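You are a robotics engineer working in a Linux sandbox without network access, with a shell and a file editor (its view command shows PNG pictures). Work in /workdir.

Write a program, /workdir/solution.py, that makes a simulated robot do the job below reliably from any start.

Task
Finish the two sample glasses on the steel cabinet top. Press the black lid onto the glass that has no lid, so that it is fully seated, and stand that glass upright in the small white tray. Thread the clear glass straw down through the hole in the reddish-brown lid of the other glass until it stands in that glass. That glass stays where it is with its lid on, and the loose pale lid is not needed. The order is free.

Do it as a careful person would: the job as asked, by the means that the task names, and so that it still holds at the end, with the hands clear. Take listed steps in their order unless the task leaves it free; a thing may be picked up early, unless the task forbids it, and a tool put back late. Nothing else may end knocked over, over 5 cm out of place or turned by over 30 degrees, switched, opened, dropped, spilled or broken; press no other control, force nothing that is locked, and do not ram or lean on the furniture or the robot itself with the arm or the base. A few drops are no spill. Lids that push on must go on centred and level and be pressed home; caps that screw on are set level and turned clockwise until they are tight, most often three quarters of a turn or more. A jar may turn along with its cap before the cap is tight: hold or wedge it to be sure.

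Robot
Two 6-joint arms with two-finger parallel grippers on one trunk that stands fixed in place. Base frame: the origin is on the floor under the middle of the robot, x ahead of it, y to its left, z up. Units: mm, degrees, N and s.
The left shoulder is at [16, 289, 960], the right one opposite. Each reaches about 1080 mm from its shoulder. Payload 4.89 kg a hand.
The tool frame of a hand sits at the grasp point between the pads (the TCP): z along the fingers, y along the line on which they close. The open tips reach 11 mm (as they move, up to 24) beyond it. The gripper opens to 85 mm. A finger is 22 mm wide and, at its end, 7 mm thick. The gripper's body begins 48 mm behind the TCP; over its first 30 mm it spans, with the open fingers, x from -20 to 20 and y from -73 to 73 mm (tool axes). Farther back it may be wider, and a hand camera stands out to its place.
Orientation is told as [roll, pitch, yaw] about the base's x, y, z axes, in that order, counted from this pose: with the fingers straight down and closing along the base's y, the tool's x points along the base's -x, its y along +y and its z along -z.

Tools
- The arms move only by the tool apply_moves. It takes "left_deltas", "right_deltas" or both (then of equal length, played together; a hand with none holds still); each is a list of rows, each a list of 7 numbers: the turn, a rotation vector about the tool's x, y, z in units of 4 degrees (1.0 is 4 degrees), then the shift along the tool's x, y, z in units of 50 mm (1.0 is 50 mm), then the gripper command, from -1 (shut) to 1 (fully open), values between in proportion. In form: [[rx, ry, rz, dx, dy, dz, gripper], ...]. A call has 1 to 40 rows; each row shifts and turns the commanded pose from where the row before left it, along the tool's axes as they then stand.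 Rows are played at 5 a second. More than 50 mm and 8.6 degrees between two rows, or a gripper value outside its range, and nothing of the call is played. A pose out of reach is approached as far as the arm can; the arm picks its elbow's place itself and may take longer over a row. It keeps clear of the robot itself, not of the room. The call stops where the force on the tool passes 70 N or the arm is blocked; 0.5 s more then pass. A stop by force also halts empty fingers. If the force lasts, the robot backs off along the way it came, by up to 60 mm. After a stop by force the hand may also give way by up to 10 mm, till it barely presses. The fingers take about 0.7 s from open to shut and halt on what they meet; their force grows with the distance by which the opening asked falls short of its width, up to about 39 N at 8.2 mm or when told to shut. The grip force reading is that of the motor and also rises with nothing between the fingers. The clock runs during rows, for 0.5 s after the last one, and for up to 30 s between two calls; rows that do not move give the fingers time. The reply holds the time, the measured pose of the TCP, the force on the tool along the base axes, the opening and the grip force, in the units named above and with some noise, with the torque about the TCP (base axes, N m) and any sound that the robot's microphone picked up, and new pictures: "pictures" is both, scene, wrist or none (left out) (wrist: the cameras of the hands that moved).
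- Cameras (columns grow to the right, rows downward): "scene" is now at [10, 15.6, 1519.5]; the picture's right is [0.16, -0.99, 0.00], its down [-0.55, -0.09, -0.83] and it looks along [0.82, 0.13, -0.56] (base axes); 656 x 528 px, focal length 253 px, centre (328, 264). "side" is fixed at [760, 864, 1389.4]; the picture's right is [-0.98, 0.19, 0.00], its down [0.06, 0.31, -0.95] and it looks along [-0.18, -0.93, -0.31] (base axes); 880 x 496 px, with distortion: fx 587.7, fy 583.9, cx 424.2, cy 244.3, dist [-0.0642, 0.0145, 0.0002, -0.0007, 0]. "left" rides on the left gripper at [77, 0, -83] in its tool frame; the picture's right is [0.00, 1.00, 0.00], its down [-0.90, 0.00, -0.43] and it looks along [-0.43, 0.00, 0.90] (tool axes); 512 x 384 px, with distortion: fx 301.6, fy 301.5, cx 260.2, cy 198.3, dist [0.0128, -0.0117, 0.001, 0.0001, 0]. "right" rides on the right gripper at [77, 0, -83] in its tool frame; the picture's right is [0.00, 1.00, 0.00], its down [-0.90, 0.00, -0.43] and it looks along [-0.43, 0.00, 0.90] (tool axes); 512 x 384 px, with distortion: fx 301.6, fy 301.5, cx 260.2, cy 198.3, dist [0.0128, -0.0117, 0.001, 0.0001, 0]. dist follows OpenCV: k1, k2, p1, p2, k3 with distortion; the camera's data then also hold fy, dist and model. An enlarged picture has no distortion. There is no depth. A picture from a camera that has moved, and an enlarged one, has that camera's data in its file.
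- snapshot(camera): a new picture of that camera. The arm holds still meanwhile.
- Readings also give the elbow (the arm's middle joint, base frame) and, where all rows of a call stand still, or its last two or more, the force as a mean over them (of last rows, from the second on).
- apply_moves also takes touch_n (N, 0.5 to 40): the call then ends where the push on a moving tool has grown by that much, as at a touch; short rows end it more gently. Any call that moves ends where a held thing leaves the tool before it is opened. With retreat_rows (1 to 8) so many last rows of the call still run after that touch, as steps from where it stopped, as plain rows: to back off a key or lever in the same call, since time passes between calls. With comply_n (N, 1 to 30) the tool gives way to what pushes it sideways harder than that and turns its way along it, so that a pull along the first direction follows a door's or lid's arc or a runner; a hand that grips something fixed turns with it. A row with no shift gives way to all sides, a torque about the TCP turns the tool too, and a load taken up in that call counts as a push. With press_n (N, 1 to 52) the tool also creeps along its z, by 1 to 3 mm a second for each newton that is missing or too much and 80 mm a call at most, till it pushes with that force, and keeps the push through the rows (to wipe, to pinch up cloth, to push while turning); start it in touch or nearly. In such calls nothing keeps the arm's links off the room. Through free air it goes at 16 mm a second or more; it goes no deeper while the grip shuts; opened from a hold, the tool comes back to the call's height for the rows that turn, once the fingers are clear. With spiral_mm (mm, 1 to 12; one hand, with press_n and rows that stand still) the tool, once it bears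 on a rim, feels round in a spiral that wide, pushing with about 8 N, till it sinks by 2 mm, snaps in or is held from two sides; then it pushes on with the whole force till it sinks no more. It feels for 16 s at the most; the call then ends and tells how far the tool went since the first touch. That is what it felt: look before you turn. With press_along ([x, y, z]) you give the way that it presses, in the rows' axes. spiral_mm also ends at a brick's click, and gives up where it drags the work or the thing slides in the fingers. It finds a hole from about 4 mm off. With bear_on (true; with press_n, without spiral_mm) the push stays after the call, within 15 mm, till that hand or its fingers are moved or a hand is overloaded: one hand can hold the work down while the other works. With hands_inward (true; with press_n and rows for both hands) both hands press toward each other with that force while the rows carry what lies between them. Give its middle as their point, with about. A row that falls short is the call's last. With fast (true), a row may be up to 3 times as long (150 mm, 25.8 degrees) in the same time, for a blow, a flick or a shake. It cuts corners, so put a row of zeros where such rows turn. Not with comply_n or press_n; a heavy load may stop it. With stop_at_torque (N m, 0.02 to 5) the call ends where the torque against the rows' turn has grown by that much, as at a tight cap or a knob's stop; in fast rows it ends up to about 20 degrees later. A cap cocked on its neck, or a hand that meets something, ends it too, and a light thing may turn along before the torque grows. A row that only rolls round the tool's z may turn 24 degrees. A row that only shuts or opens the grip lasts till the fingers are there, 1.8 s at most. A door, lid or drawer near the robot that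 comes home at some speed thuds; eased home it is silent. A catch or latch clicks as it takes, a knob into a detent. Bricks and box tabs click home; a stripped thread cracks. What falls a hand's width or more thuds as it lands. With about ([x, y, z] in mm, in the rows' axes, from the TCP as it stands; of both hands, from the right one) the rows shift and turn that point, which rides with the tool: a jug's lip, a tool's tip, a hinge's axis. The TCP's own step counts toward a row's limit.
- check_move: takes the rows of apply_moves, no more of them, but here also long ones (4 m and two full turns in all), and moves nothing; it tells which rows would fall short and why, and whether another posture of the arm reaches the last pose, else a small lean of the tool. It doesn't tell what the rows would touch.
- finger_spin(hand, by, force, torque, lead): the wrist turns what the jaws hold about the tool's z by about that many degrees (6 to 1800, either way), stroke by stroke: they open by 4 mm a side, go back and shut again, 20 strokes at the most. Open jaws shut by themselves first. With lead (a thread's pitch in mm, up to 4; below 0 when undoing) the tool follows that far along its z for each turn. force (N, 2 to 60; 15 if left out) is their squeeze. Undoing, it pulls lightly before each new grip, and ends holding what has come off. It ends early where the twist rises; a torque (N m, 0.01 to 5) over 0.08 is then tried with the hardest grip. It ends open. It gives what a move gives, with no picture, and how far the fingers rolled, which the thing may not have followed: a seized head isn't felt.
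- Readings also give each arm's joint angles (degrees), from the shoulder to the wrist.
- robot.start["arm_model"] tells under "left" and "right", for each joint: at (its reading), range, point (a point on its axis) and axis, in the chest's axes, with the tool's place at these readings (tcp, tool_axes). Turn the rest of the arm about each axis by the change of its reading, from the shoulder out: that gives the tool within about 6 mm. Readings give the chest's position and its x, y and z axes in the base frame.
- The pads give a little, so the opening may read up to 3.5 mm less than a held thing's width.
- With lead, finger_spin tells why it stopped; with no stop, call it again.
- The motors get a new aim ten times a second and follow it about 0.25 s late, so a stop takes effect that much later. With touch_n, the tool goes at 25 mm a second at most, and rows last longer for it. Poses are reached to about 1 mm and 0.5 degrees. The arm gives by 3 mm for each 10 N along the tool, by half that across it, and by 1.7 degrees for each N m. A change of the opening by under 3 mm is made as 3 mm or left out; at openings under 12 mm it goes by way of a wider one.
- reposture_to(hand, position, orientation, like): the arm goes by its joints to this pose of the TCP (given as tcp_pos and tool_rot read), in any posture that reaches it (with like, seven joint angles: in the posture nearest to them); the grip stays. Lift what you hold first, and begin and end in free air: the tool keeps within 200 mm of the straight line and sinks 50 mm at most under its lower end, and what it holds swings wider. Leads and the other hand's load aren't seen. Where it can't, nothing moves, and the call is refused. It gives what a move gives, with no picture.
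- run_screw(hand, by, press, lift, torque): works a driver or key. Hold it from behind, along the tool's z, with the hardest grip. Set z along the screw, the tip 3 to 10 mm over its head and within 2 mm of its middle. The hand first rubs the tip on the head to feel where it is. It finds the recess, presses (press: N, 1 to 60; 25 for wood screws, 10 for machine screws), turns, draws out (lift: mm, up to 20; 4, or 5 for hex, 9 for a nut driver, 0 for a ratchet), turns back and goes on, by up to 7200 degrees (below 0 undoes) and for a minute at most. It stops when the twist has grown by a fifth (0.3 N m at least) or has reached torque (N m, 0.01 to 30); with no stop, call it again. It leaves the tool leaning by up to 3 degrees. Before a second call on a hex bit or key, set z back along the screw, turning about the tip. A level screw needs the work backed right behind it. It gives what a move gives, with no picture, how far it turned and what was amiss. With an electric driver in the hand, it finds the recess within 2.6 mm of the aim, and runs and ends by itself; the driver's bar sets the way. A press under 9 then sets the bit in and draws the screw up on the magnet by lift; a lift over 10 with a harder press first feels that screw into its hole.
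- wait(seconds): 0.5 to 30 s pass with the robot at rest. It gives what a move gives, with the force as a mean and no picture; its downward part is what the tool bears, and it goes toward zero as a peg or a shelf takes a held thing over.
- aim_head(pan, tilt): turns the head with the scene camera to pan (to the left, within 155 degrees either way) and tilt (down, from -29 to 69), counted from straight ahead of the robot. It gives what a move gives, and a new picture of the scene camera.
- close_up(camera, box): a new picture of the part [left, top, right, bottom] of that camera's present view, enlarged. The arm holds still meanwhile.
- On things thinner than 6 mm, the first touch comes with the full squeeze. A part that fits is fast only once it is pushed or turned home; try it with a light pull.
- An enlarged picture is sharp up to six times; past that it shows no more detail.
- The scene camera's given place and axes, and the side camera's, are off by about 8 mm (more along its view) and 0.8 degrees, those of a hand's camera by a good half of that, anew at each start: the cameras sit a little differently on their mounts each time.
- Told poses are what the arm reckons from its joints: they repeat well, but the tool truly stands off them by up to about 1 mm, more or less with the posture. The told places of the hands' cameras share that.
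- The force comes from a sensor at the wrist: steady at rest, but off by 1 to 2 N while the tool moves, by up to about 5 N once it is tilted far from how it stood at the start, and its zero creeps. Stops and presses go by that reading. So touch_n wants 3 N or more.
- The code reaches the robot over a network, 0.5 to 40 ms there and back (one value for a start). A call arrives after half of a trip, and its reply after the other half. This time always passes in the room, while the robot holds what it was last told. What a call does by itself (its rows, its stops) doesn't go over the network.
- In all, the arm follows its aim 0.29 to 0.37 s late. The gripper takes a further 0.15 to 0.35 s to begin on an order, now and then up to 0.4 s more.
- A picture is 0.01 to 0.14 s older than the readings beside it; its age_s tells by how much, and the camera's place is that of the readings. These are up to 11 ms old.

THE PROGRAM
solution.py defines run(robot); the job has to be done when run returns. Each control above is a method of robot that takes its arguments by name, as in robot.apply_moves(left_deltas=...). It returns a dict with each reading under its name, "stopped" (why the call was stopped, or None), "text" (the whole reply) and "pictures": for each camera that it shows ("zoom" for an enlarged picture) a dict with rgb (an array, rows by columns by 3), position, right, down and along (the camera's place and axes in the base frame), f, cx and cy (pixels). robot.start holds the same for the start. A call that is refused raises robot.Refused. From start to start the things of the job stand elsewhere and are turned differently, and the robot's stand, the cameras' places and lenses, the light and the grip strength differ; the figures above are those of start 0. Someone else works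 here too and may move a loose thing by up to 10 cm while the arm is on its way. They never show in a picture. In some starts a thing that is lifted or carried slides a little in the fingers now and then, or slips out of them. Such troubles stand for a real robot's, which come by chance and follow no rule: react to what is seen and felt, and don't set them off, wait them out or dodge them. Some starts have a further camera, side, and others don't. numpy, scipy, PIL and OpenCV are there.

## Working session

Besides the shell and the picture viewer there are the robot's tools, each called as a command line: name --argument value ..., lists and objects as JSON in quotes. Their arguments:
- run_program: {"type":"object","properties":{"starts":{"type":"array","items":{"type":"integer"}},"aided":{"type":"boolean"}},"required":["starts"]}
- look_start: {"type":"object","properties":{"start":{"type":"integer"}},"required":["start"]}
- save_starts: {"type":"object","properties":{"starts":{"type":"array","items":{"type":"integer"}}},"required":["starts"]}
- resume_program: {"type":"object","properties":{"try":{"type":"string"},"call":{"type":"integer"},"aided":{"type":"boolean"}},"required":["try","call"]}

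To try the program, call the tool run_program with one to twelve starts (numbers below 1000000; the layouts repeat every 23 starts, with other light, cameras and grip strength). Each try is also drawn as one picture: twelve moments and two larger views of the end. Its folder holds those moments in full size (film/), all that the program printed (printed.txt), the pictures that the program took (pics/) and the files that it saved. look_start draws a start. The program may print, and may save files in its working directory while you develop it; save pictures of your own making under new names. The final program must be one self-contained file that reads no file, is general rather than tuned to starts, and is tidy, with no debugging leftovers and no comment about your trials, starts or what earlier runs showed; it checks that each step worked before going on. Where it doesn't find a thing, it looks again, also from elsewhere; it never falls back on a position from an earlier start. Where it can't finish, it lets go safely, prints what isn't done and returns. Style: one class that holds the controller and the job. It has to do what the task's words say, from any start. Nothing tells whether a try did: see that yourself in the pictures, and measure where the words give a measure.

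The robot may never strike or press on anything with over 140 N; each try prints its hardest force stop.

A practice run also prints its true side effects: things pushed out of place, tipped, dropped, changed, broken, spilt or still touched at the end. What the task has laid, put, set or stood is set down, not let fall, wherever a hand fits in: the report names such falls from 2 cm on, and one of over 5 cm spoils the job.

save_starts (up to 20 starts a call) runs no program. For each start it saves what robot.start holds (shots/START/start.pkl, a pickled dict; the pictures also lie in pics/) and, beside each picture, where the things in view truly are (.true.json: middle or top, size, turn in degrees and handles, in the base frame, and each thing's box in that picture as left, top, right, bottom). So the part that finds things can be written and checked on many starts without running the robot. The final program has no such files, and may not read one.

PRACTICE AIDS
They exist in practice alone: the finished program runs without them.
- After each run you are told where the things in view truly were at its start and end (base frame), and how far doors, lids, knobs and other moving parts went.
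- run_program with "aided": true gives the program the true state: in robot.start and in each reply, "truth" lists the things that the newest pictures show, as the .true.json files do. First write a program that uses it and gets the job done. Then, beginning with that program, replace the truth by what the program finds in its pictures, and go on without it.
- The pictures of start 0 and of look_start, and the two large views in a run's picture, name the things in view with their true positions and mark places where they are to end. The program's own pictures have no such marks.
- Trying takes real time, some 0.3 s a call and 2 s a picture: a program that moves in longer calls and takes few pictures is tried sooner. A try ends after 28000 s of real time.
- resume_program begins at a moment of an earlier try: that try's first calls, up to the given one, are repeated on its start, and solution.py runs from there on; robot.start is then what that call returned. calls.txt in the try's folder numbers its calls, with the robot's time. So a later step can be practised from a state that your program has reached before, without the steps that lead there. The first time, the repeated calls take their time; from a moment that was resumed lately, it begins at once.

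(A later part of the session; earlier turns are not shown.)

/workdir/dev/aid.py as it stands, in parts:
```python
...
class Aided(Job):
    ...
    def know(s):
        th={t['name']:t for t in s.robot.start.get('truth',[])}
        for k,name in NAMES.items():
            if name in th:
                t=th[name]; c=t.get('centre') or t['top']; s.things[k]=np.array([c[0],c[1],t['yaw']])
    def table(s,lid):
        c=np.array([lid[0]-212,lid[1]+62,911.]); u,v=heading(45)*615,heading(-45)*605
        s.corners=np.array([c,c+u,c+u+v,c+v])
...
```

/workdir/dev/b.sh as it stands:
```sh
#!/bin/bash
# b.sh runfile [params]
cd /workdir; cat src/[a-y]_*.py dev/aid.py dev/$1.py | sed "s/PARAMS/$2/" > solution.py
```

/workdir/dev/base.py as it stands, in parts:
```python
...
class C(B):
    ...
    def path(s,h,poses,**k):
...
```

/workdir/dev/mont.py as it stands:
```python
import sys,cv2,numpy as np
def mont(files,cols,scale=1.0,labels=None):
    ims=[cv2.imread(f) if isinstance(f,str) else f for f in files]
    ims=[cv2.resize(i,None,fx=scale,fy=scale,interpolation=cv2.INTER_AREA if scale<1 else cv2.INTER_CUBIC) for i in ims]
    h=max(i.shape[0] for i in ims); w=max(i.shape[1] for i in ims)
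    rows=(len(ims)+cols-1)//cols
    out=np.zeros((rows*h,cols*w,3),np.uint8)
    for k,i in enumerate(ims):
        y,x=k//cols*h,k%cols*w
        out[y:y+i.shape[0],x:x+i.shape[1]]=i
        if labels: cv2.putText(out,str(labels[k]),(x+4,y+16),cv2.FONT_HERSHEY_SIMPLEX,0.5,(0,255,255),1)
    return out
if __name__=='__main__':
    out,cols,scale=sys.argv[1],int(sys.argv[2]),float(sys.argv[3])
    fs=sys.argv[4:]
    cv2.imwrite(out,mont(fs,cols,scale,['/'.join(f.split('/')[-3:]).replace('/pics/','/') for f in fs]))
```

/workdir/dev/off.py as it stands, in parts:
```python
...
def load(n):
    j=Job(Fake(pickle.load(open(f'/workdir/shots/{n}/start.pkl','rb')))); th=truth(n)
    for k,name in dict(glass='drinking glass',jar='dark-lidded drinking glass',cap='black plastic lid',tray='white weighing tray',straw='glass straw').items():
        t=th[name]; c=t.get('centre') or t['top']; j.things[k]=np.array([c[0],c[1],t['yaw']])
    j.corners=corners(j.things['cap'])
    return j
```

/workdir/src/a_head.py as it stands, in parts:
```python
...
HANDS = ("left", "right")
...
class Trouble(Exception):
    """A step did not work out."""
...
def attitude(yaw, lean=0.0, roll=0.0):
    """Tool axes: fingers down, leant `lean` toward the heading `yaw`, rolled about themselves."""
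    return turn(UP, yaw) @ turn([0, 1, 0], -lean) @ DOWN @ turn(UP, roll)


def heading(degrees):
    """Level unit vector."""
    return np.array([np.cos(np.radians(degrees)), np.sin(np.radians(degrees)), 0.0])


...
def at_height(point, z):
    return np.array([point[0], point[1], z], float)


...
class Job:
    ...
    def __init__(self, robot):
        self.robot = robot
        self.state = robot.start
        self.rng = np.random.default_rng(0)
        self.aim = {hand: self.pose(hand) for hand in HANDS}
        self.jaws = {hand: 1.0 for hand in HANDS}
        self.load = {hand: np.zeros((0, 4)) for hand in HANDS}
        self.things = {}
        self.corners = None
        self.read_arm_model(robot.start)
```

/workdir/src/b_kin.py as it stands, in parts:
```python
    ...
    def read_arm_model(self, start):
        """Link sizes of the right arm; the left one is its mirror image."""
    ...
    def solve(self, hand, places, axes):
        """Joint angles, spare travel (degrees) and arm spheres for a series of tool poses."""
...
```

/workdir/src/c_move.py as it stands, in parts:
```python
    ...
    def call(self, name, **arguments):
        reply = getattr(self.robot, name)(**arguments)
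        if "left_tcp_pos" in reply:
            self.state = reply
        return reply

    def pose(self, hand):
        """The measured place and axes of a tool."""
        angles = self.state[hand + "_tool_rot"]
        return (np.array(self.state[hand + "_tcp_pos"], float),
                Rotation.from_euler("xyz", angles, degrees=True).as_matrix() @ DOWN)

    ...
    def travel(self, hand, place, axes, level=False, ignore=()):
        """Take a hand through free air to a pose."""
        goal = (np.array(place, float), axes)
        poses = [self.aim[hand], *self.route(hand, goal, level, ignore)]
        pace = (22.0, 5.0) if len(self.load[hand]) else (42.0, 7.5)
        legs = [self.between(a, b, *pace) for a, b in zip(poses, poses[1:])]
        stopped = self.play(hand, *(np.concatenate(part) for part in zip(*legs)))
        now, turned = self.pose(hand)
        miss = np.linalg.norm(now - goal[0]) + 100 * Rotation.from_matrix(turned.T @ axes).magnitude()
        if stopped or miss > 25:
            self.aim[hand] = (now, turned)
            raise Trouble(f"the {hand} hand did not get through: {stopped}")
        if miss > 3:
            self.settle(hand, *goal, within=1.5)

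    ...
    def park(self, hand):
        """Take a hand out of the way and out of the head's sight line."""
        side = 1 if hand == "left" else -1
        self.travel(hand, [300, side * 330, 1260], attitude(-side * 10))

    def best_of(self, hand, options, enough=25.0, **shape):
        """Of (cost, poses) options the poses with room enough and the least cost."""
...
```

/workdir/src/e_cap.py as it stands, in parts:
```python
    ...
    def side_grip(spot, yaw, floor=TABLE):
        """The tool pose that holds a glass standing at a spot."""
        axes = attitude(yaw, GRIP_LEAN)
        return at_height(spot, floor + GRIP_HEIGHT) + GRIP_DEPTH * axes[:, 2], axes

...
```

```bash
cd /workdir && cat > src/d_look.py <<'E'
    # ------------------------------------------------------------------ cameras

    def read_cameras(self, start):
        """Lenses of all cameras, and where the hand cameras are said to sit in their tool frames."""
        self.lens, self.mount, self.trim = {}, {}, {}
        for name in ("scene", *HANDS):
            picture = start["pictures"][name]
            self.lens[name] = {key: picture[key] for key in ("f", "cx", "cy")} | {"size": picture["rgb"].shape[1::-1]}
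            self.trim[name] = np.zeros(6)
            frame = np.column_stack([picture[key] for key in ("right", "down", "along")])
            place, axes = self.pose(name) if name in HANDS else (np.zeros(3), np.eye(3))
            self.mount[name] = (axes.T @ (np.array(picture["position"]) - place),
                                Rotation.from_matrix(axes.T @ frame).as_matrix())

    def camera_pose(self, name):
        place, axes = self.pose(name) if name in HANDS else (np.zeros(3), np.eye(3))
        return place + axes @ self.mount[name][0], axes @ self.mount[name][1]

    def photo(self, name, target=None, radius=None):
        """A picture of a camera's whole view, or of so many mm round a point."""
        lens = self.lens[name]
        size = np.array(lens["size"], float)
        middle, half = size / 2, size / 2
        if target is not None:
            place, frame = self.camera_pose(name)
            seen = (target - place) @ frame
            half = half * np.clip(radius * lens["f"] / max(seen[2], 1) / half[1], 1 / 6, 1)
            middle = np.clip(lens["f"] * seen[:2] / max(seen[2], 1) + [lens["cx"], lens["cy"]], half, size - half)
        box = [int(round(edge)) for edge in (*(middle - half), *(middle + half))]
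        picture = self.call("close_up", camera=name, box=box)["pictures"]["zoom"]
        return {"camera": name, "rgb": picture["rgb"], "f": picture["f"], "centre": np.array([picture["cx"], picture["cy"]]),
                "place": np.array(picture["position"], float),
                "frame": np.column_stack([picture[key] for key in ("right", "down", "along")])}

    def viewpoints(self, hand, target, distance, elevations, roomy=25.0):
        """Tool poses with room from which the hand's camera faces a point: places, axes, bearings, efforts."""
        grid = np.array([(e, a, r) for e in elevations for a in range(0, 360, 20) for r in range(0, 360, 30)], float)
        frames = Rotation.from_euler("ZYZ", np.column_stack([grid[:, 1], -90 - grid[:, 0], grid[:, 2]]), True).as_matrix()
        axes = frames @ self.mount[hand][1].T
        places = target - distance * frames[:, :, 2] - axes @ self.mount[hand][0]
        usable = self.solve(hand, places, axes)[1] > 5
        places, axes, grid = places[usable], axes[usable], grid[usable]
        angles, room = self.room(hand, places, axes)
        effort = np.abs(angles - self.solve(hand, *self.aim[hand])[0]) @ [1, 1, 0.7, 0.5, 0.5, 0.3]
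        free = room > roomy
        return places[free], axes[free], grid[free], effort[free]

    def view(self, hand, target, distance, elevations=(85, 72, 60), steep=4.0):
        """Bring a hand's camera to face a point, from as steeply above as is handy."""
        for stretch in (1.0, 1.3, 1.7):
            places, axes, bearings, effort = self.viewpoints(hand, target, stretch * distance, elevations)
            if len(places):
                best = np.argmin(effort - steep * bearings[:, 0])
                return self.travel(hand, places[best], axes[best])
        raise Trouble(f"the {hand} hand finds no place to look from")

E
python - <<'E'
s=open('/workdir/src/a_head.py').read()
s=s.replace("        self.read_arm_model(robot.start)\n","        self.read_arm_model(robot.start)\n        self.read_cameras(robot.start)\n")
open('/workdir/src/a_head.py','w').write(s)
s=open('/workdir/src/c_move.py').read()
s=s.replace("for a, b in zip(poses, poses[1:])]\n        stopped","for a, b in zip(poses, poses[1:] + [goal])]\n        stopped")
open('/workdir/src/c_move.py','w').write(s)
E
cat > dev/r3.py <<'E'
import pickle,time
def run(robot):
    j=Aided(robot); j.know(); data=[]; t0=time.time()
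    def shot(tag,cam,*a):
        p=j.photo(cam,*a); p['tag']=tag; p['pose']=j.pose(cam) if cam in HANDS else None; data.append(p)
    j.table(j.things['cap'])
    j.park('right'); j.park('left')
    r=j.call('aim_head',pan=3,tilt=45); pic=r['pictures']['scene']
    j.mount['scene']=(np.array(pic['position']),np.column_stack([pic[k] for k in ('right','down','along')]))
    th={t['name']:t for t in r['truth']}; j.robot.start['truth']=r['truth']; j.know(); T=j.things
    shot('head','scene',np.array([620,40,950.]),400)
    jar=at_height(T['jar'],1065)
    try:
      for h in HANDS:
        chosen=[]
        for d in (330,230,430,260,380):
            places,axes,b,e=j.viewpoints(h,jar,d,(80,60,40))
            if not len(places): continue
            far=np.min([Rotation.from_matrix(c.T@axes).magnitude() for c in chosen],0) if chosen else 0*e
            k=np.argmax(np.minimum(np.degrees(far),70)-e/6); chosen.append(axes[k]); print(h,d,len(places),b[k],round(e[k]))
            j.travel(h,places[k],axes[k]); shot('jar',h,jar,70)
            if len(chosen)<3: shot('wide',h)
        for name,z,d,rad in ((('glass',1059,200,110),('tray',920,330,130)) if h=='left' else (('straw',915,300,150),('cap',940,230,90))):
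            p=at_height(T[name],z); j.view(h,p,d); shot(name,h,p,rad)
        p=np.array([620,150 if h=='left' else -90,911.]); j.view(h,p,480); shot('top',h)
        if h=='left':
            opts=[(0,[(j.side_grip(T['glass'],y)[0]-95*heading(y),attitude(y,70)),j.side_grip(T['glass'],y)]) for y in range(-135,91,5)]
            j.travel(h,*j.best_of(h,opts,ignore=('glass',))[0]); shot('side',h)
        j.park(h)
    finally:
        pickle.dump(dict(pics=data,things=T,truth=th,mount=j.mount,lens=j.lens),open('data.pkl','wb'))
        print('real',time.time()-t0)
E
dev/b.sh r3
```

```text
(no output)
```

run_program --starts '[1,2,3,5,6,7,9,13]' --aided true

```text
start 1: the program ran to its end; ended at 87 s after 67 calls; force stops 0; side effects: none; picture: runs/105_start1/film.png
truly, at the start (base frame, mm): drinking glass middle [501.0, 147.0, 985.0], turned 151.0 degrees; white weighing tray top [655.0, -12.0, 913.0], turned 43.0 degrees; glass straw middle [595.0, -148.0, 915.0], turned 164.0 degrees; dark-lidded drinking glass middle [821.0, -176.0, 985.0], turned -171.0 degrees; black plastic lid middle [495.0, 0.0, 927.0], turned -45.0 degrees
truly, at the end (base frame, mm): drinking glass middle [501.0, 147.0, 985.0], turned 151.0 degrees; white weighing tray top [655.0, -12.0, 913.0], turned 43.0 degrees; glass straw middle [595.0, -148.0, 915.0], turned 164.0 degrees; dark-lidded drinking glass middle [821.0, -176.0, 985.0], turned -171.0 degrees
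truly, parts that move: top supply cabinet drawer slides from 0 (shut) to 475 (open) mm: 0 at the start, 0 to 0 on the way, 0 at the end
left 330 68 [ 40. 140. 270.] 164
left 230 75 [ 40. 120. 330.] 61
left 430 62 [ 60. 140.  60.] 49
left 260 75 [ 40. 180. 210.] 97
left 380 65 [ 60. 100.  90.] 92
right 330 78 [ 40. 200. 270.] 93
right 230 83 [ 40. 220. 210.] 63
right 430 69 [ 60. 200. 120.] 45
right 260 82 [ 40. 160. 330.] 94
right 380 73 [ 60. 160.  30.] 41
real 89.54050254821777

start 2: the program ran to its end; ended at 89 s after 67 calls; force stops 0; side effects: none; picture: runs/105_start2/film.png
truly, at the start (base frame, mm): drinking glass middle [619.0, 246.0, 985.0], turned -163.0 degrees; white weighing tray top [831.0, 127.0, 913.0], turned -123.0 degrees; glass straw middle [729.0, -266.0, 915.0], turned 62.0 degrees; dark-lidded drinking glass middle [697.0, -137.0, 985.0], turned 101.0 degrees; black plastic lid middle [530.0, -35.0, 927.0], turned -45.0 degrees; dark bamboo lid middle [697.0, -137.0, 1058.0], turned 101.0 degrees
truly, at the end (base frame, mm): drinking glass middle [619.0, 246.0, 985.0], turned -163.0 degrees; white weighing tray top [831.0, 127.0, 913.0], turned -123.0 degrees; glass straw middle [729.0, -266.0, 915.0], turned 62.0 degrees; dark-lidded drinking glass middle [697.0, -137.0, 985.0], turned 101.0 degrees
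truly, parts that move: top supply cabinet drawer slides from 0 (shut) to 475 (open) mm: 0 at the start, 0 to 0 on the way, 0 at the end
left 330 123 [ 40. 120. 240.] 131
left 230 169 [ 40.  80. 300.] 50
left 430 94 [ 80. 140.  60.] 74
left 260 159 [ 60. 200. 240.] 97
left 380 104 [ 80. 200. 180.] 34
right 330 191 [ 40. 220. 300.] 67
right 230 238 [ 40. 260. 240.] 53
right 430 128 [ 80. 200. 120.] 78
right 260 219 [ 60. 140. 300.] 94
right 380 159 [ 80. 140.   0.] 35
real 88.47158718109131

start 3: the program ran to its end; ended at 90 s after 67 calls; force stops 0; side effects: none; picture: runs/105_start3/film.png
truly, at the start (base frame, mm): drinking glass middle [771.0, -34.0, 985.0], turned 148.0 degrees; white weighing tray top [843.0, 121.0, 913.0], turned -43.0 degrees; glass straw middle [530.0, -171.0, 915.0], turned 154.0 degrees; dark-lidded drinking glass middle [839.0, -140.0, 985.0], turned -15.0 degrees; black plastic lid middle [460.0, -35.0, 927.0], turned -45.0 degrees
truly, at the end (base frame, mm): drinking glass middle [771.0, -34.0, 985.0], turned 148.0 degrees; white weighing tray top [843.0, 121.0, 913.0], turned -43.0 degrees; glass straw middle [530.0, -171.0, 915.0], turned 154.0 degrees; dark-lidded drinking glass middle [839.0, -140.0, 985.0], turned -15.0 degrees
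truly, parts that move: top supply cabinet drawer slides from 0 (shut) to 475 (open) mm: 0 at the start, 0 to 0 on the way, 0 at the end; second supply cabinet drawer slides from 0 (shut) to 475 (open) mm: 0 at the start, 0 to 0 on the way, 0 at the end
left 330 73 [ 40. 140. 270.] 158
left 230 70 [ 40. 120. 330.] 61
left 430 67 [ 60. 140.  60.] 48
left 260 79 [ 40. 180. 210.] 97
left 380 68 [ 60. 180. 150.] 36
right 330 73 [ 40. 200. 270.] 104
right 230 74 [ 40. 220. 210.] 63
right 430 58 [ 60. 200. 120.] 46
right 260 76 [ 40. 160. 330.] 94
right 380 65 [ 60. 160.  30.] 40
real 88.56864595413208

start 5: the program ran to its end; ended at 95 s after 71 calls; force stops 0; side effects: none; picture: runs/105_start5/film.png
truly, at the start (base frame, mm): drinking glass middle [612.0, 239.0, 985.0], turned 145.0 degrees; white weighing tray top [773.0, 302.0, 913.0], turned -65.0 degrees; glass straw middle [677.0, -170.0, 915.0], turned 167.0 degrees; dark-lidded drinking glass middle [847.0, 144.0, 985.0], turned -132.0 degrees; black plastic lid middle [460.0, 35.0, 927.0], turned -45.0 degrees
truly, at the end (base frame, mm): drinking glass middle [612.0, 239.0, 985.0], turned 145.0 degrees; white weighing tray top [773.0, 302.0, 913.0], turned -65.0 degrees; glass straw middle [677.0, -170.0, 915.0], turned 167.0 degrees; dark-lidded drinking glass middle [847.0, 144.0, 985.0], turned -132.0 degrees
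truly, parts that move: top supply cabinet drawer slides from 0 (shut) to 475 (open) mm: 0 at the start, 0 to 0 on the way, 0 at the end; second supply cabinet drawer slides from 0 (shut) to 475 (open) mm: 0 at the start, 0 to 0 on the way, 0 at the end
left 330 132 [ 40. 160. 270.] 105
left 230 180 [ 60. 200. 210.] 53
left 430 89 [ 80. 180. 120.] 51
left 260 169 [ 60. 100. 300.] 107
left 380 123 [ 40. 120. 180.] 97
right 330 49 [ 40. 220. 270.] 162
right 230 51 [ 40. 240. 210.] 61
right 430 43 [ 60. 220. 120.] 49
right 260 50 [ 40. 180. 330.] 98
right 380 46 [ 60. 180.  30.] 35
real 94.11235046386719

start 6: the program ran to its end; ended at 91 s after 67 calls; force stops 0; side effects: none; picture: runs/105_start6/film.png
truly, at the start (base frame, mm): drinking glass middle [572.0, -67.0, 985.0], turned -12.0 degrees; white weighing tray top [905.0, 221.0, 913.0], turned -100.0 degrees; glass straw middle [653.0, -173.0, 915.0], turned -127.0 degrees; dark-lidded drinking glass middle [773.0, 104.0, 985.0], turned 108.0 degrees; black plastic lid middle [460.0, 36.0, 927.0], turned -45.0 degrees
truly, at the end (base frame, mm): drinking glass middle [572.0, -67.0, 985.0], turned -12.0 degrees; white weighing tray top [905.0, 221.0, 913.0], turned -100.0 degrees; glass straw middle [653.0, -173.0, 915.0], turned -127.0 degrees; dark-lidded drinking glass middle [773.0, 104.0, 985.0], turned 108.0 degrees
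truly, parts that move: top supply cabinet drawer slides from 0 (shut) to 475 (open) mm: 0 at the start, 0 to 0 on the way, 0 at the end
left 330 174 [ 40. 140. 240.] 93
left 230 235 [ 40. 100. 300.] 50
left 430 117 [ 80. 160.  60.] 77
left 260 218 [ 60. 220. 240.] 94
left 380 146 [ 80. 220. 180.] 34
right 330 79 [ 40. 220. 270.] 134
right 230 94 [ 60. 180. 330.] 56
right 430 57 [ 80. 200.  60.] 54
right 260 87 [ 60. 280. 210.] 113
right 380 68 [ 40. 220. 210.] 108
real 89.92297434806824

start 7: the program ran to its end; ended at 89 s after 66 calls; force stops 0; side effects: none; picture: runs/105_start7/film.png
truly, at the start (base frame, mm): drinking glass middle [526.0, 180.0, 985.0], turned -4.0 degrees; white weighing tray top [875.0, 46.0, 913.0], turned -80.0 degrees; glass straw middle [627.0, -196.0, 915.0], turned -131.0 degrees; dark-lidded drinking glass middle [661.0, -271.0, 985.0], turned 105.0 degrees; black plastic lid middle [460.0, -35.0, 927.0], turned -45.0 degrees; dark bamboo lid middle [661.0, -271.0, 1058.0], turned 105.0 degrees
truly, at the end (base frame, mm): drinking glass middle [526.0, 180.0, 985.0], turned -4.0 degrees; white weighing tray top [875.0, 46.0, 913.0], turned -80.0 degrees; glass straw middle [627.0, -196.0, 915.0], turned -131.0 degrees; dark-lidded drinking glass middle [661.0, -271.0, 985.0], turned 105.0 degrees; dark bamboo lid middle [661.0, -271.0, 1058.0], turned 105.0 degrees
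truly, parts that move: top supply cabinet drawer slides from 0 (shut) to 475 (open) mm: 0 at the start, 0 to 0 on the way, 0 at the end; second supply cabinet drawer slides from 0 (shut) to 475 (open) mm: 0 at the start, 0 to 0 on the way, 0 at the end
left 330 89 [ 40. 120. 270.] 157
left 230 102 [ 60. 160. 210.] 58
left 430 66 [60. 80. 60.] 77
left 260 98 [ 40.  60. 330.] 112
left 380 73 [ 40. 120. 330.] 114
right 330 146 [ 40. 200. 270.] 48
right 230 178 [ 60. 180. 330.] 50
right 430 109 [ 80. 200.  60.] 56
right 260 172 [ 60. 240. 240.] 113
right 380 126 [ 80. 220. 150.] 39
real 90.80417823791504

start 9: the program ran to its end; ended at 88 s after 67 calls; force stops 0; side effects: none; picture: runs/105_start9/film.png
truly, at the start (base frame, mm): drinking glass middle [586.0, 234.0, 985.0], turned 48.0 degrees; white weighing tray top [708.0, 304.0, 913.0], turned 20.0 degrees; glass straw middle [645.0, -246.0, 915.0], turned -40.0 degrees; dark-lidded drinking glass middle [734.0, -27.0, 985.0], turned -11.0 degrees; black plastic lid middle [460.0, -35.0, 927.0], turned -45.0 degrees; dark bamboo lid middle [734.0, -27.0, 1058.0], turned -11.0 degrees
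truly, at the end (base frame, mm): drinking glass middle [586.0, 234.0, 985.0], turned 48.0 degrees; white weighing tray top [708.0, 304.0, 913.0], turned 20.0 degrees; glass straw middle [645.0, -246.0, 915.0], turned -40.0 degrees; dark-lidded drinking glass middle [734.0, -27.0, 985.0], turned -11.0 degrees
truly, parts that move: top supply cabinet drawer slides from 0 (shut) to 475 (open) mm: 0 at the start, 0 to 0 on the way, 0 at the end; second supply cabinet drawer slides from 0 (shut) to 475 (open) mm: 0 at the start, 0 to 0 on the way, 0 at the end
left 330 155 [ 40. 140. 270.] 109
left 230 211 [ 60. 180. 210.] 54
left 430 111 [ 80. 160. 120.] 49
left 260 201 [ 60.  80. 300.] 105
left 380 136 [ 80. 220. 120.] 68
right 330 131 [ 40. 220. 270.] 99
right 230 169 [ 60. 180. 330.] 54
right 430 98 [ 80. 200.  60.] 49
right 260 158 [ 60. 280. 240.] 104
right 380 115 [ 80. 140.  60.] 53
real 91.24720072746277

start 13: the program ran to its end; ended at 89 s after 66 calls; force stops 0; side effects: none; picture: runs/105_start13/film.png
truly, at the start (base frame, mm): drinking glass middle [541.0, -101.0, 985.0], turned 117.0 degrees; white weighing tray top [615.0, 322.0, 913.0], turned -42.0 degrees; glass straw middle [769.0, -78.0, 915.0], turned -109.0 degrees; dark-lidded drinking glass middle [756.0, 168.0, 985.0], turned -17.0 degrees; black plastic lid middle [460.0, -35.0, 927.0], turned -45.0 degrees
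truly, at the end (base frame, mm): drinking glass middle [541.0, -101.0, 985.0], turned 117.0 degrees; white weighing tray top [615.0, 322.0, 913.0], turned -42.0 degrees; glass straw middle [769.0, -78.0, 915.0], turned -109.0 degrees; dark-lidded drinking glass middle [756.0, 168.0, 985.0], turned -17.0 degrees
truly, parts that move: top supply cabinet drawer slides from 0 (shut) to 475 (open) mm: 0 at the start, 0 to 0 on the way, 0 at the end; second supply cabinet drawer slides from 0 (shut) to 475 (open) mm: 0 at the start, 0 to 0 on the way, 0 at the end
left 330 193 [ 40. 140. 240.] 78
left 230 260 [ 40. 100. 300.] 51
left 430 127 [ 80. 160.  60.] 73
left 260 244 [ 60. 220. 240.] 93
left 380 160 [ 80. 220. 180.] 35
right 330 87 [ 40. 220. 270.] 149
right 230 97 [ 60. 180. 330.] 56
right 430 64 [ 60. 260. 210.] 96
right 260 97 [ 60. 160.  60.] 109
right 380 74 [ 40. 260. 150.] 148
real 90.79713845252991
```

```bash
cd /workdir && cat > dev/ds.py <<'E'
import pickle,glob,sys,cv2,numpy as np
sys.path.insert(0,'/workdir/dev')
from mont import mont
def data(pat='105_*'):
    return {f.split('/')[-2]:pickle.load(open(f,'rb')) for f in sorted(glob.glob(f'/workdir/runs/{pat}/data.pkl'))}
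if __name__=='__main__':
    D=data(sys.argv[1]); tags=sys.argv[2].split(','); cols=int(sys.argv[3]); sc=float(sys.argv[4]); n=int(sys.argv[5]) if len(sys.argv)>5 else 99
    ims=[];lab=[]
    for k,d in D.items():
        for p in d['pics']:
            if p['tag'] in tags: ims.append(p['rgb'][...,::-1].copy()); lab.append(k[4:]+' '+p['tag'])
    cv2.imwrite('/tmp/m1.png',mont(ims[:n],cols,sc,lab))
E
python dev/ds.py '105_*' head 3 0.9 6; cp /tmp/m1.png /tmp/m2.png; python dev/ds.py '105_start[12]' jar 5 0.6
```

```text
(no output)
```

View /tmp/m2.png

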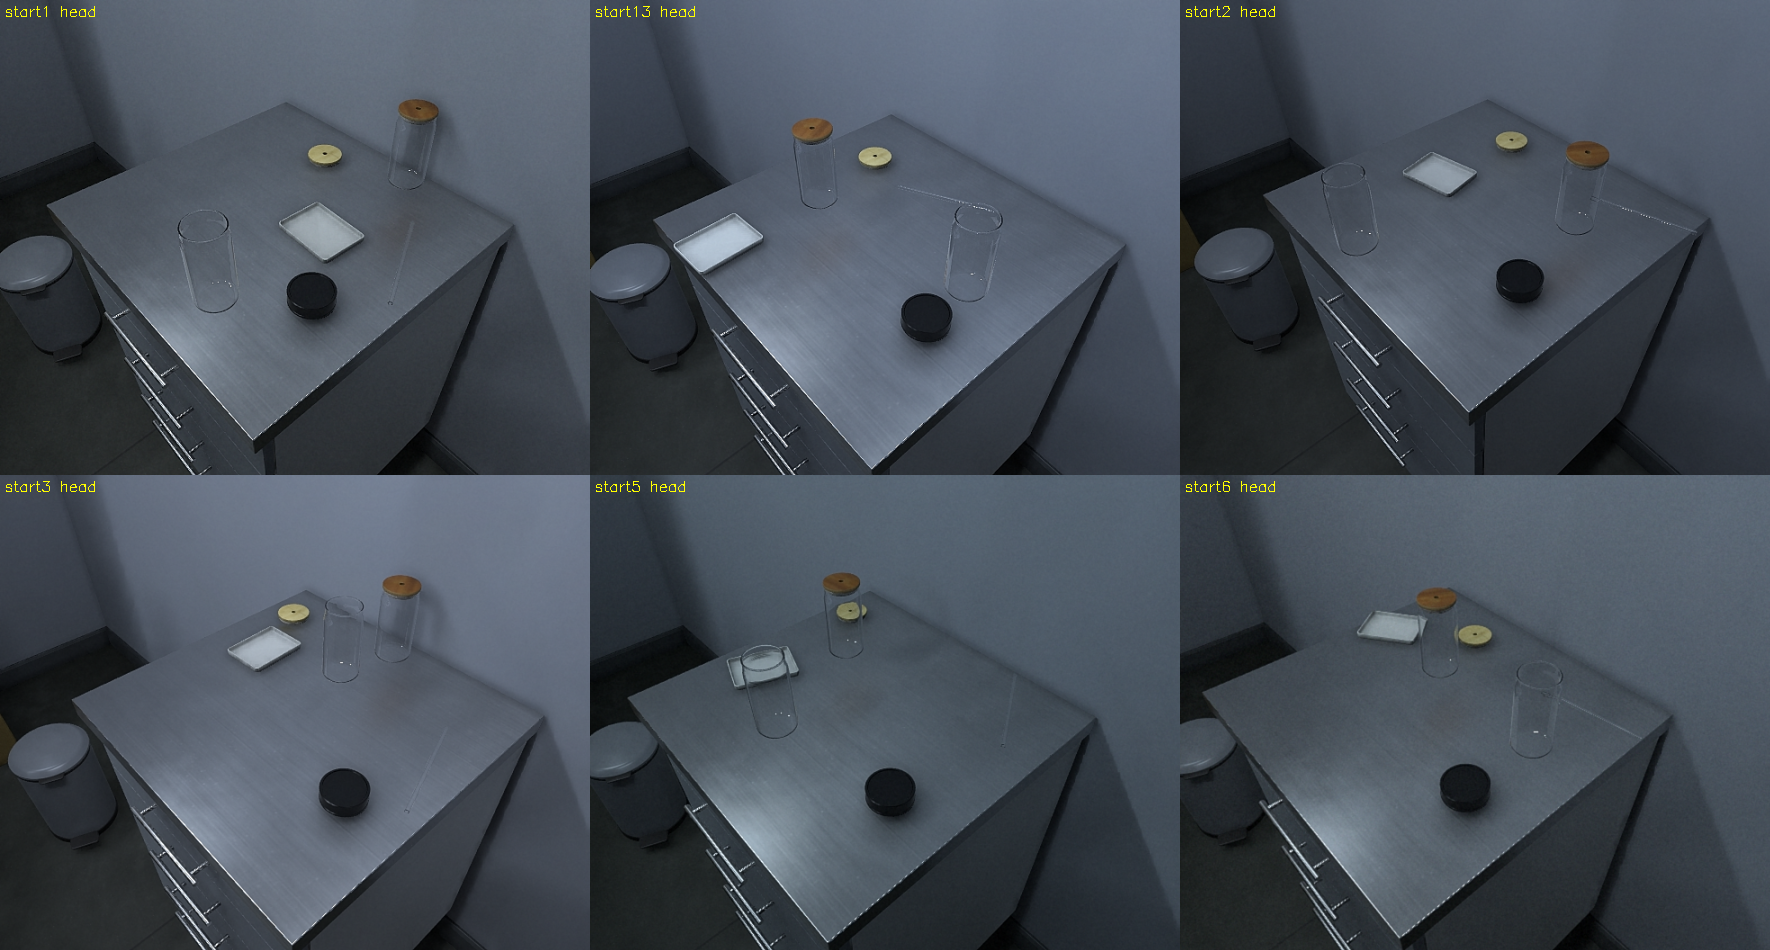

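View /tmp/m1.png

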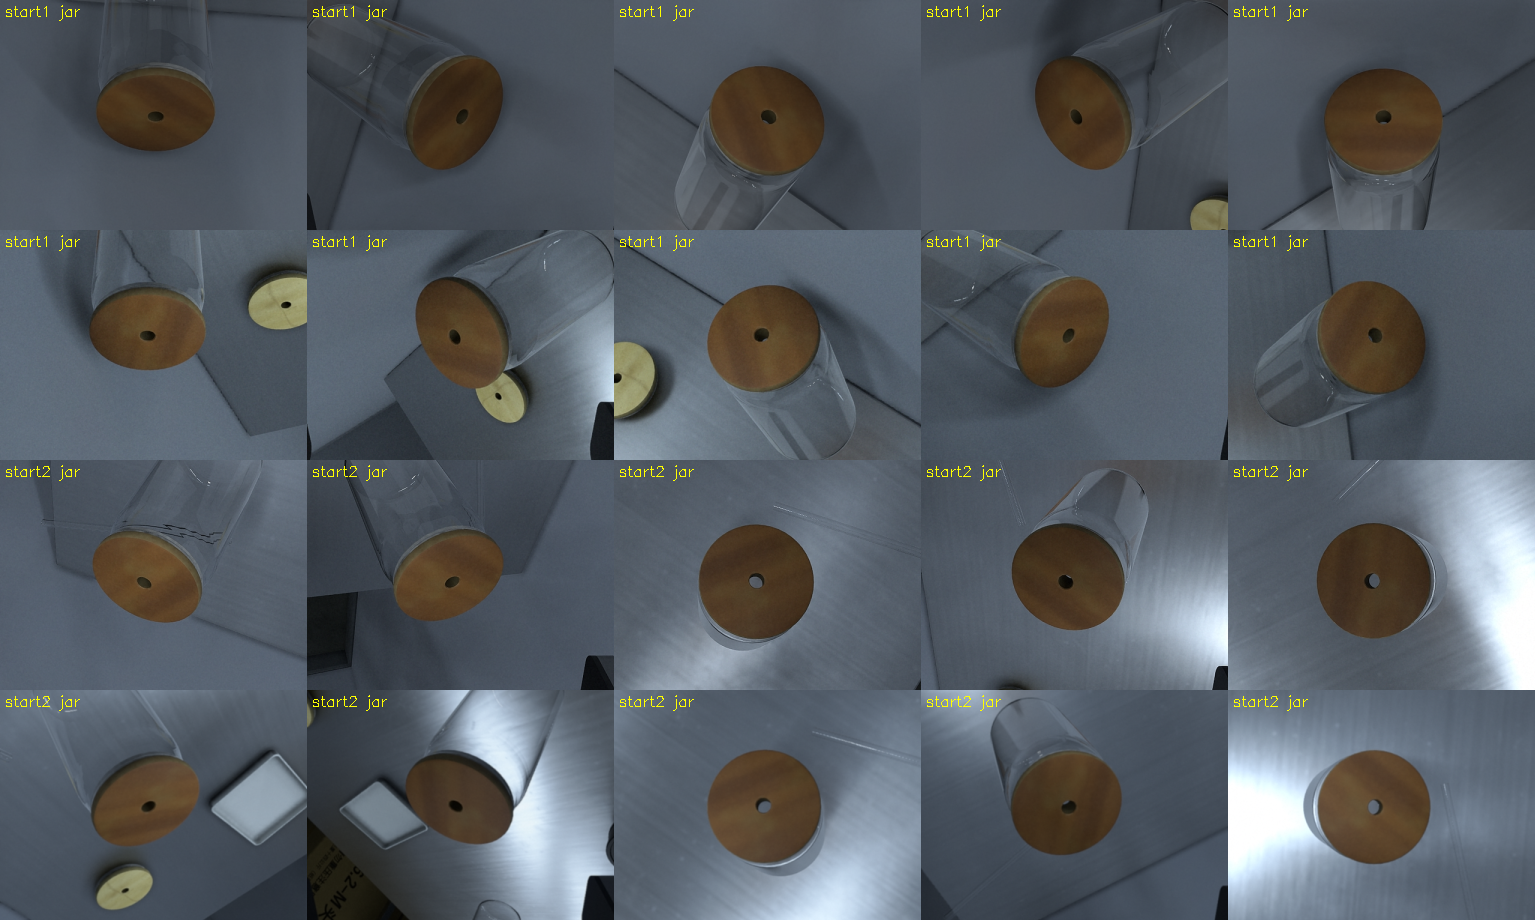

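```bash
cd /workdir && python dev/ds.py '105_start[1236]' glass,straw,tray,side 4 0.85; cp /tmp/m1.png /tmp/m2.png; python dev/ds.py '105_start[1579]' top,cap 3 1 9
```

```text
(no output)
```

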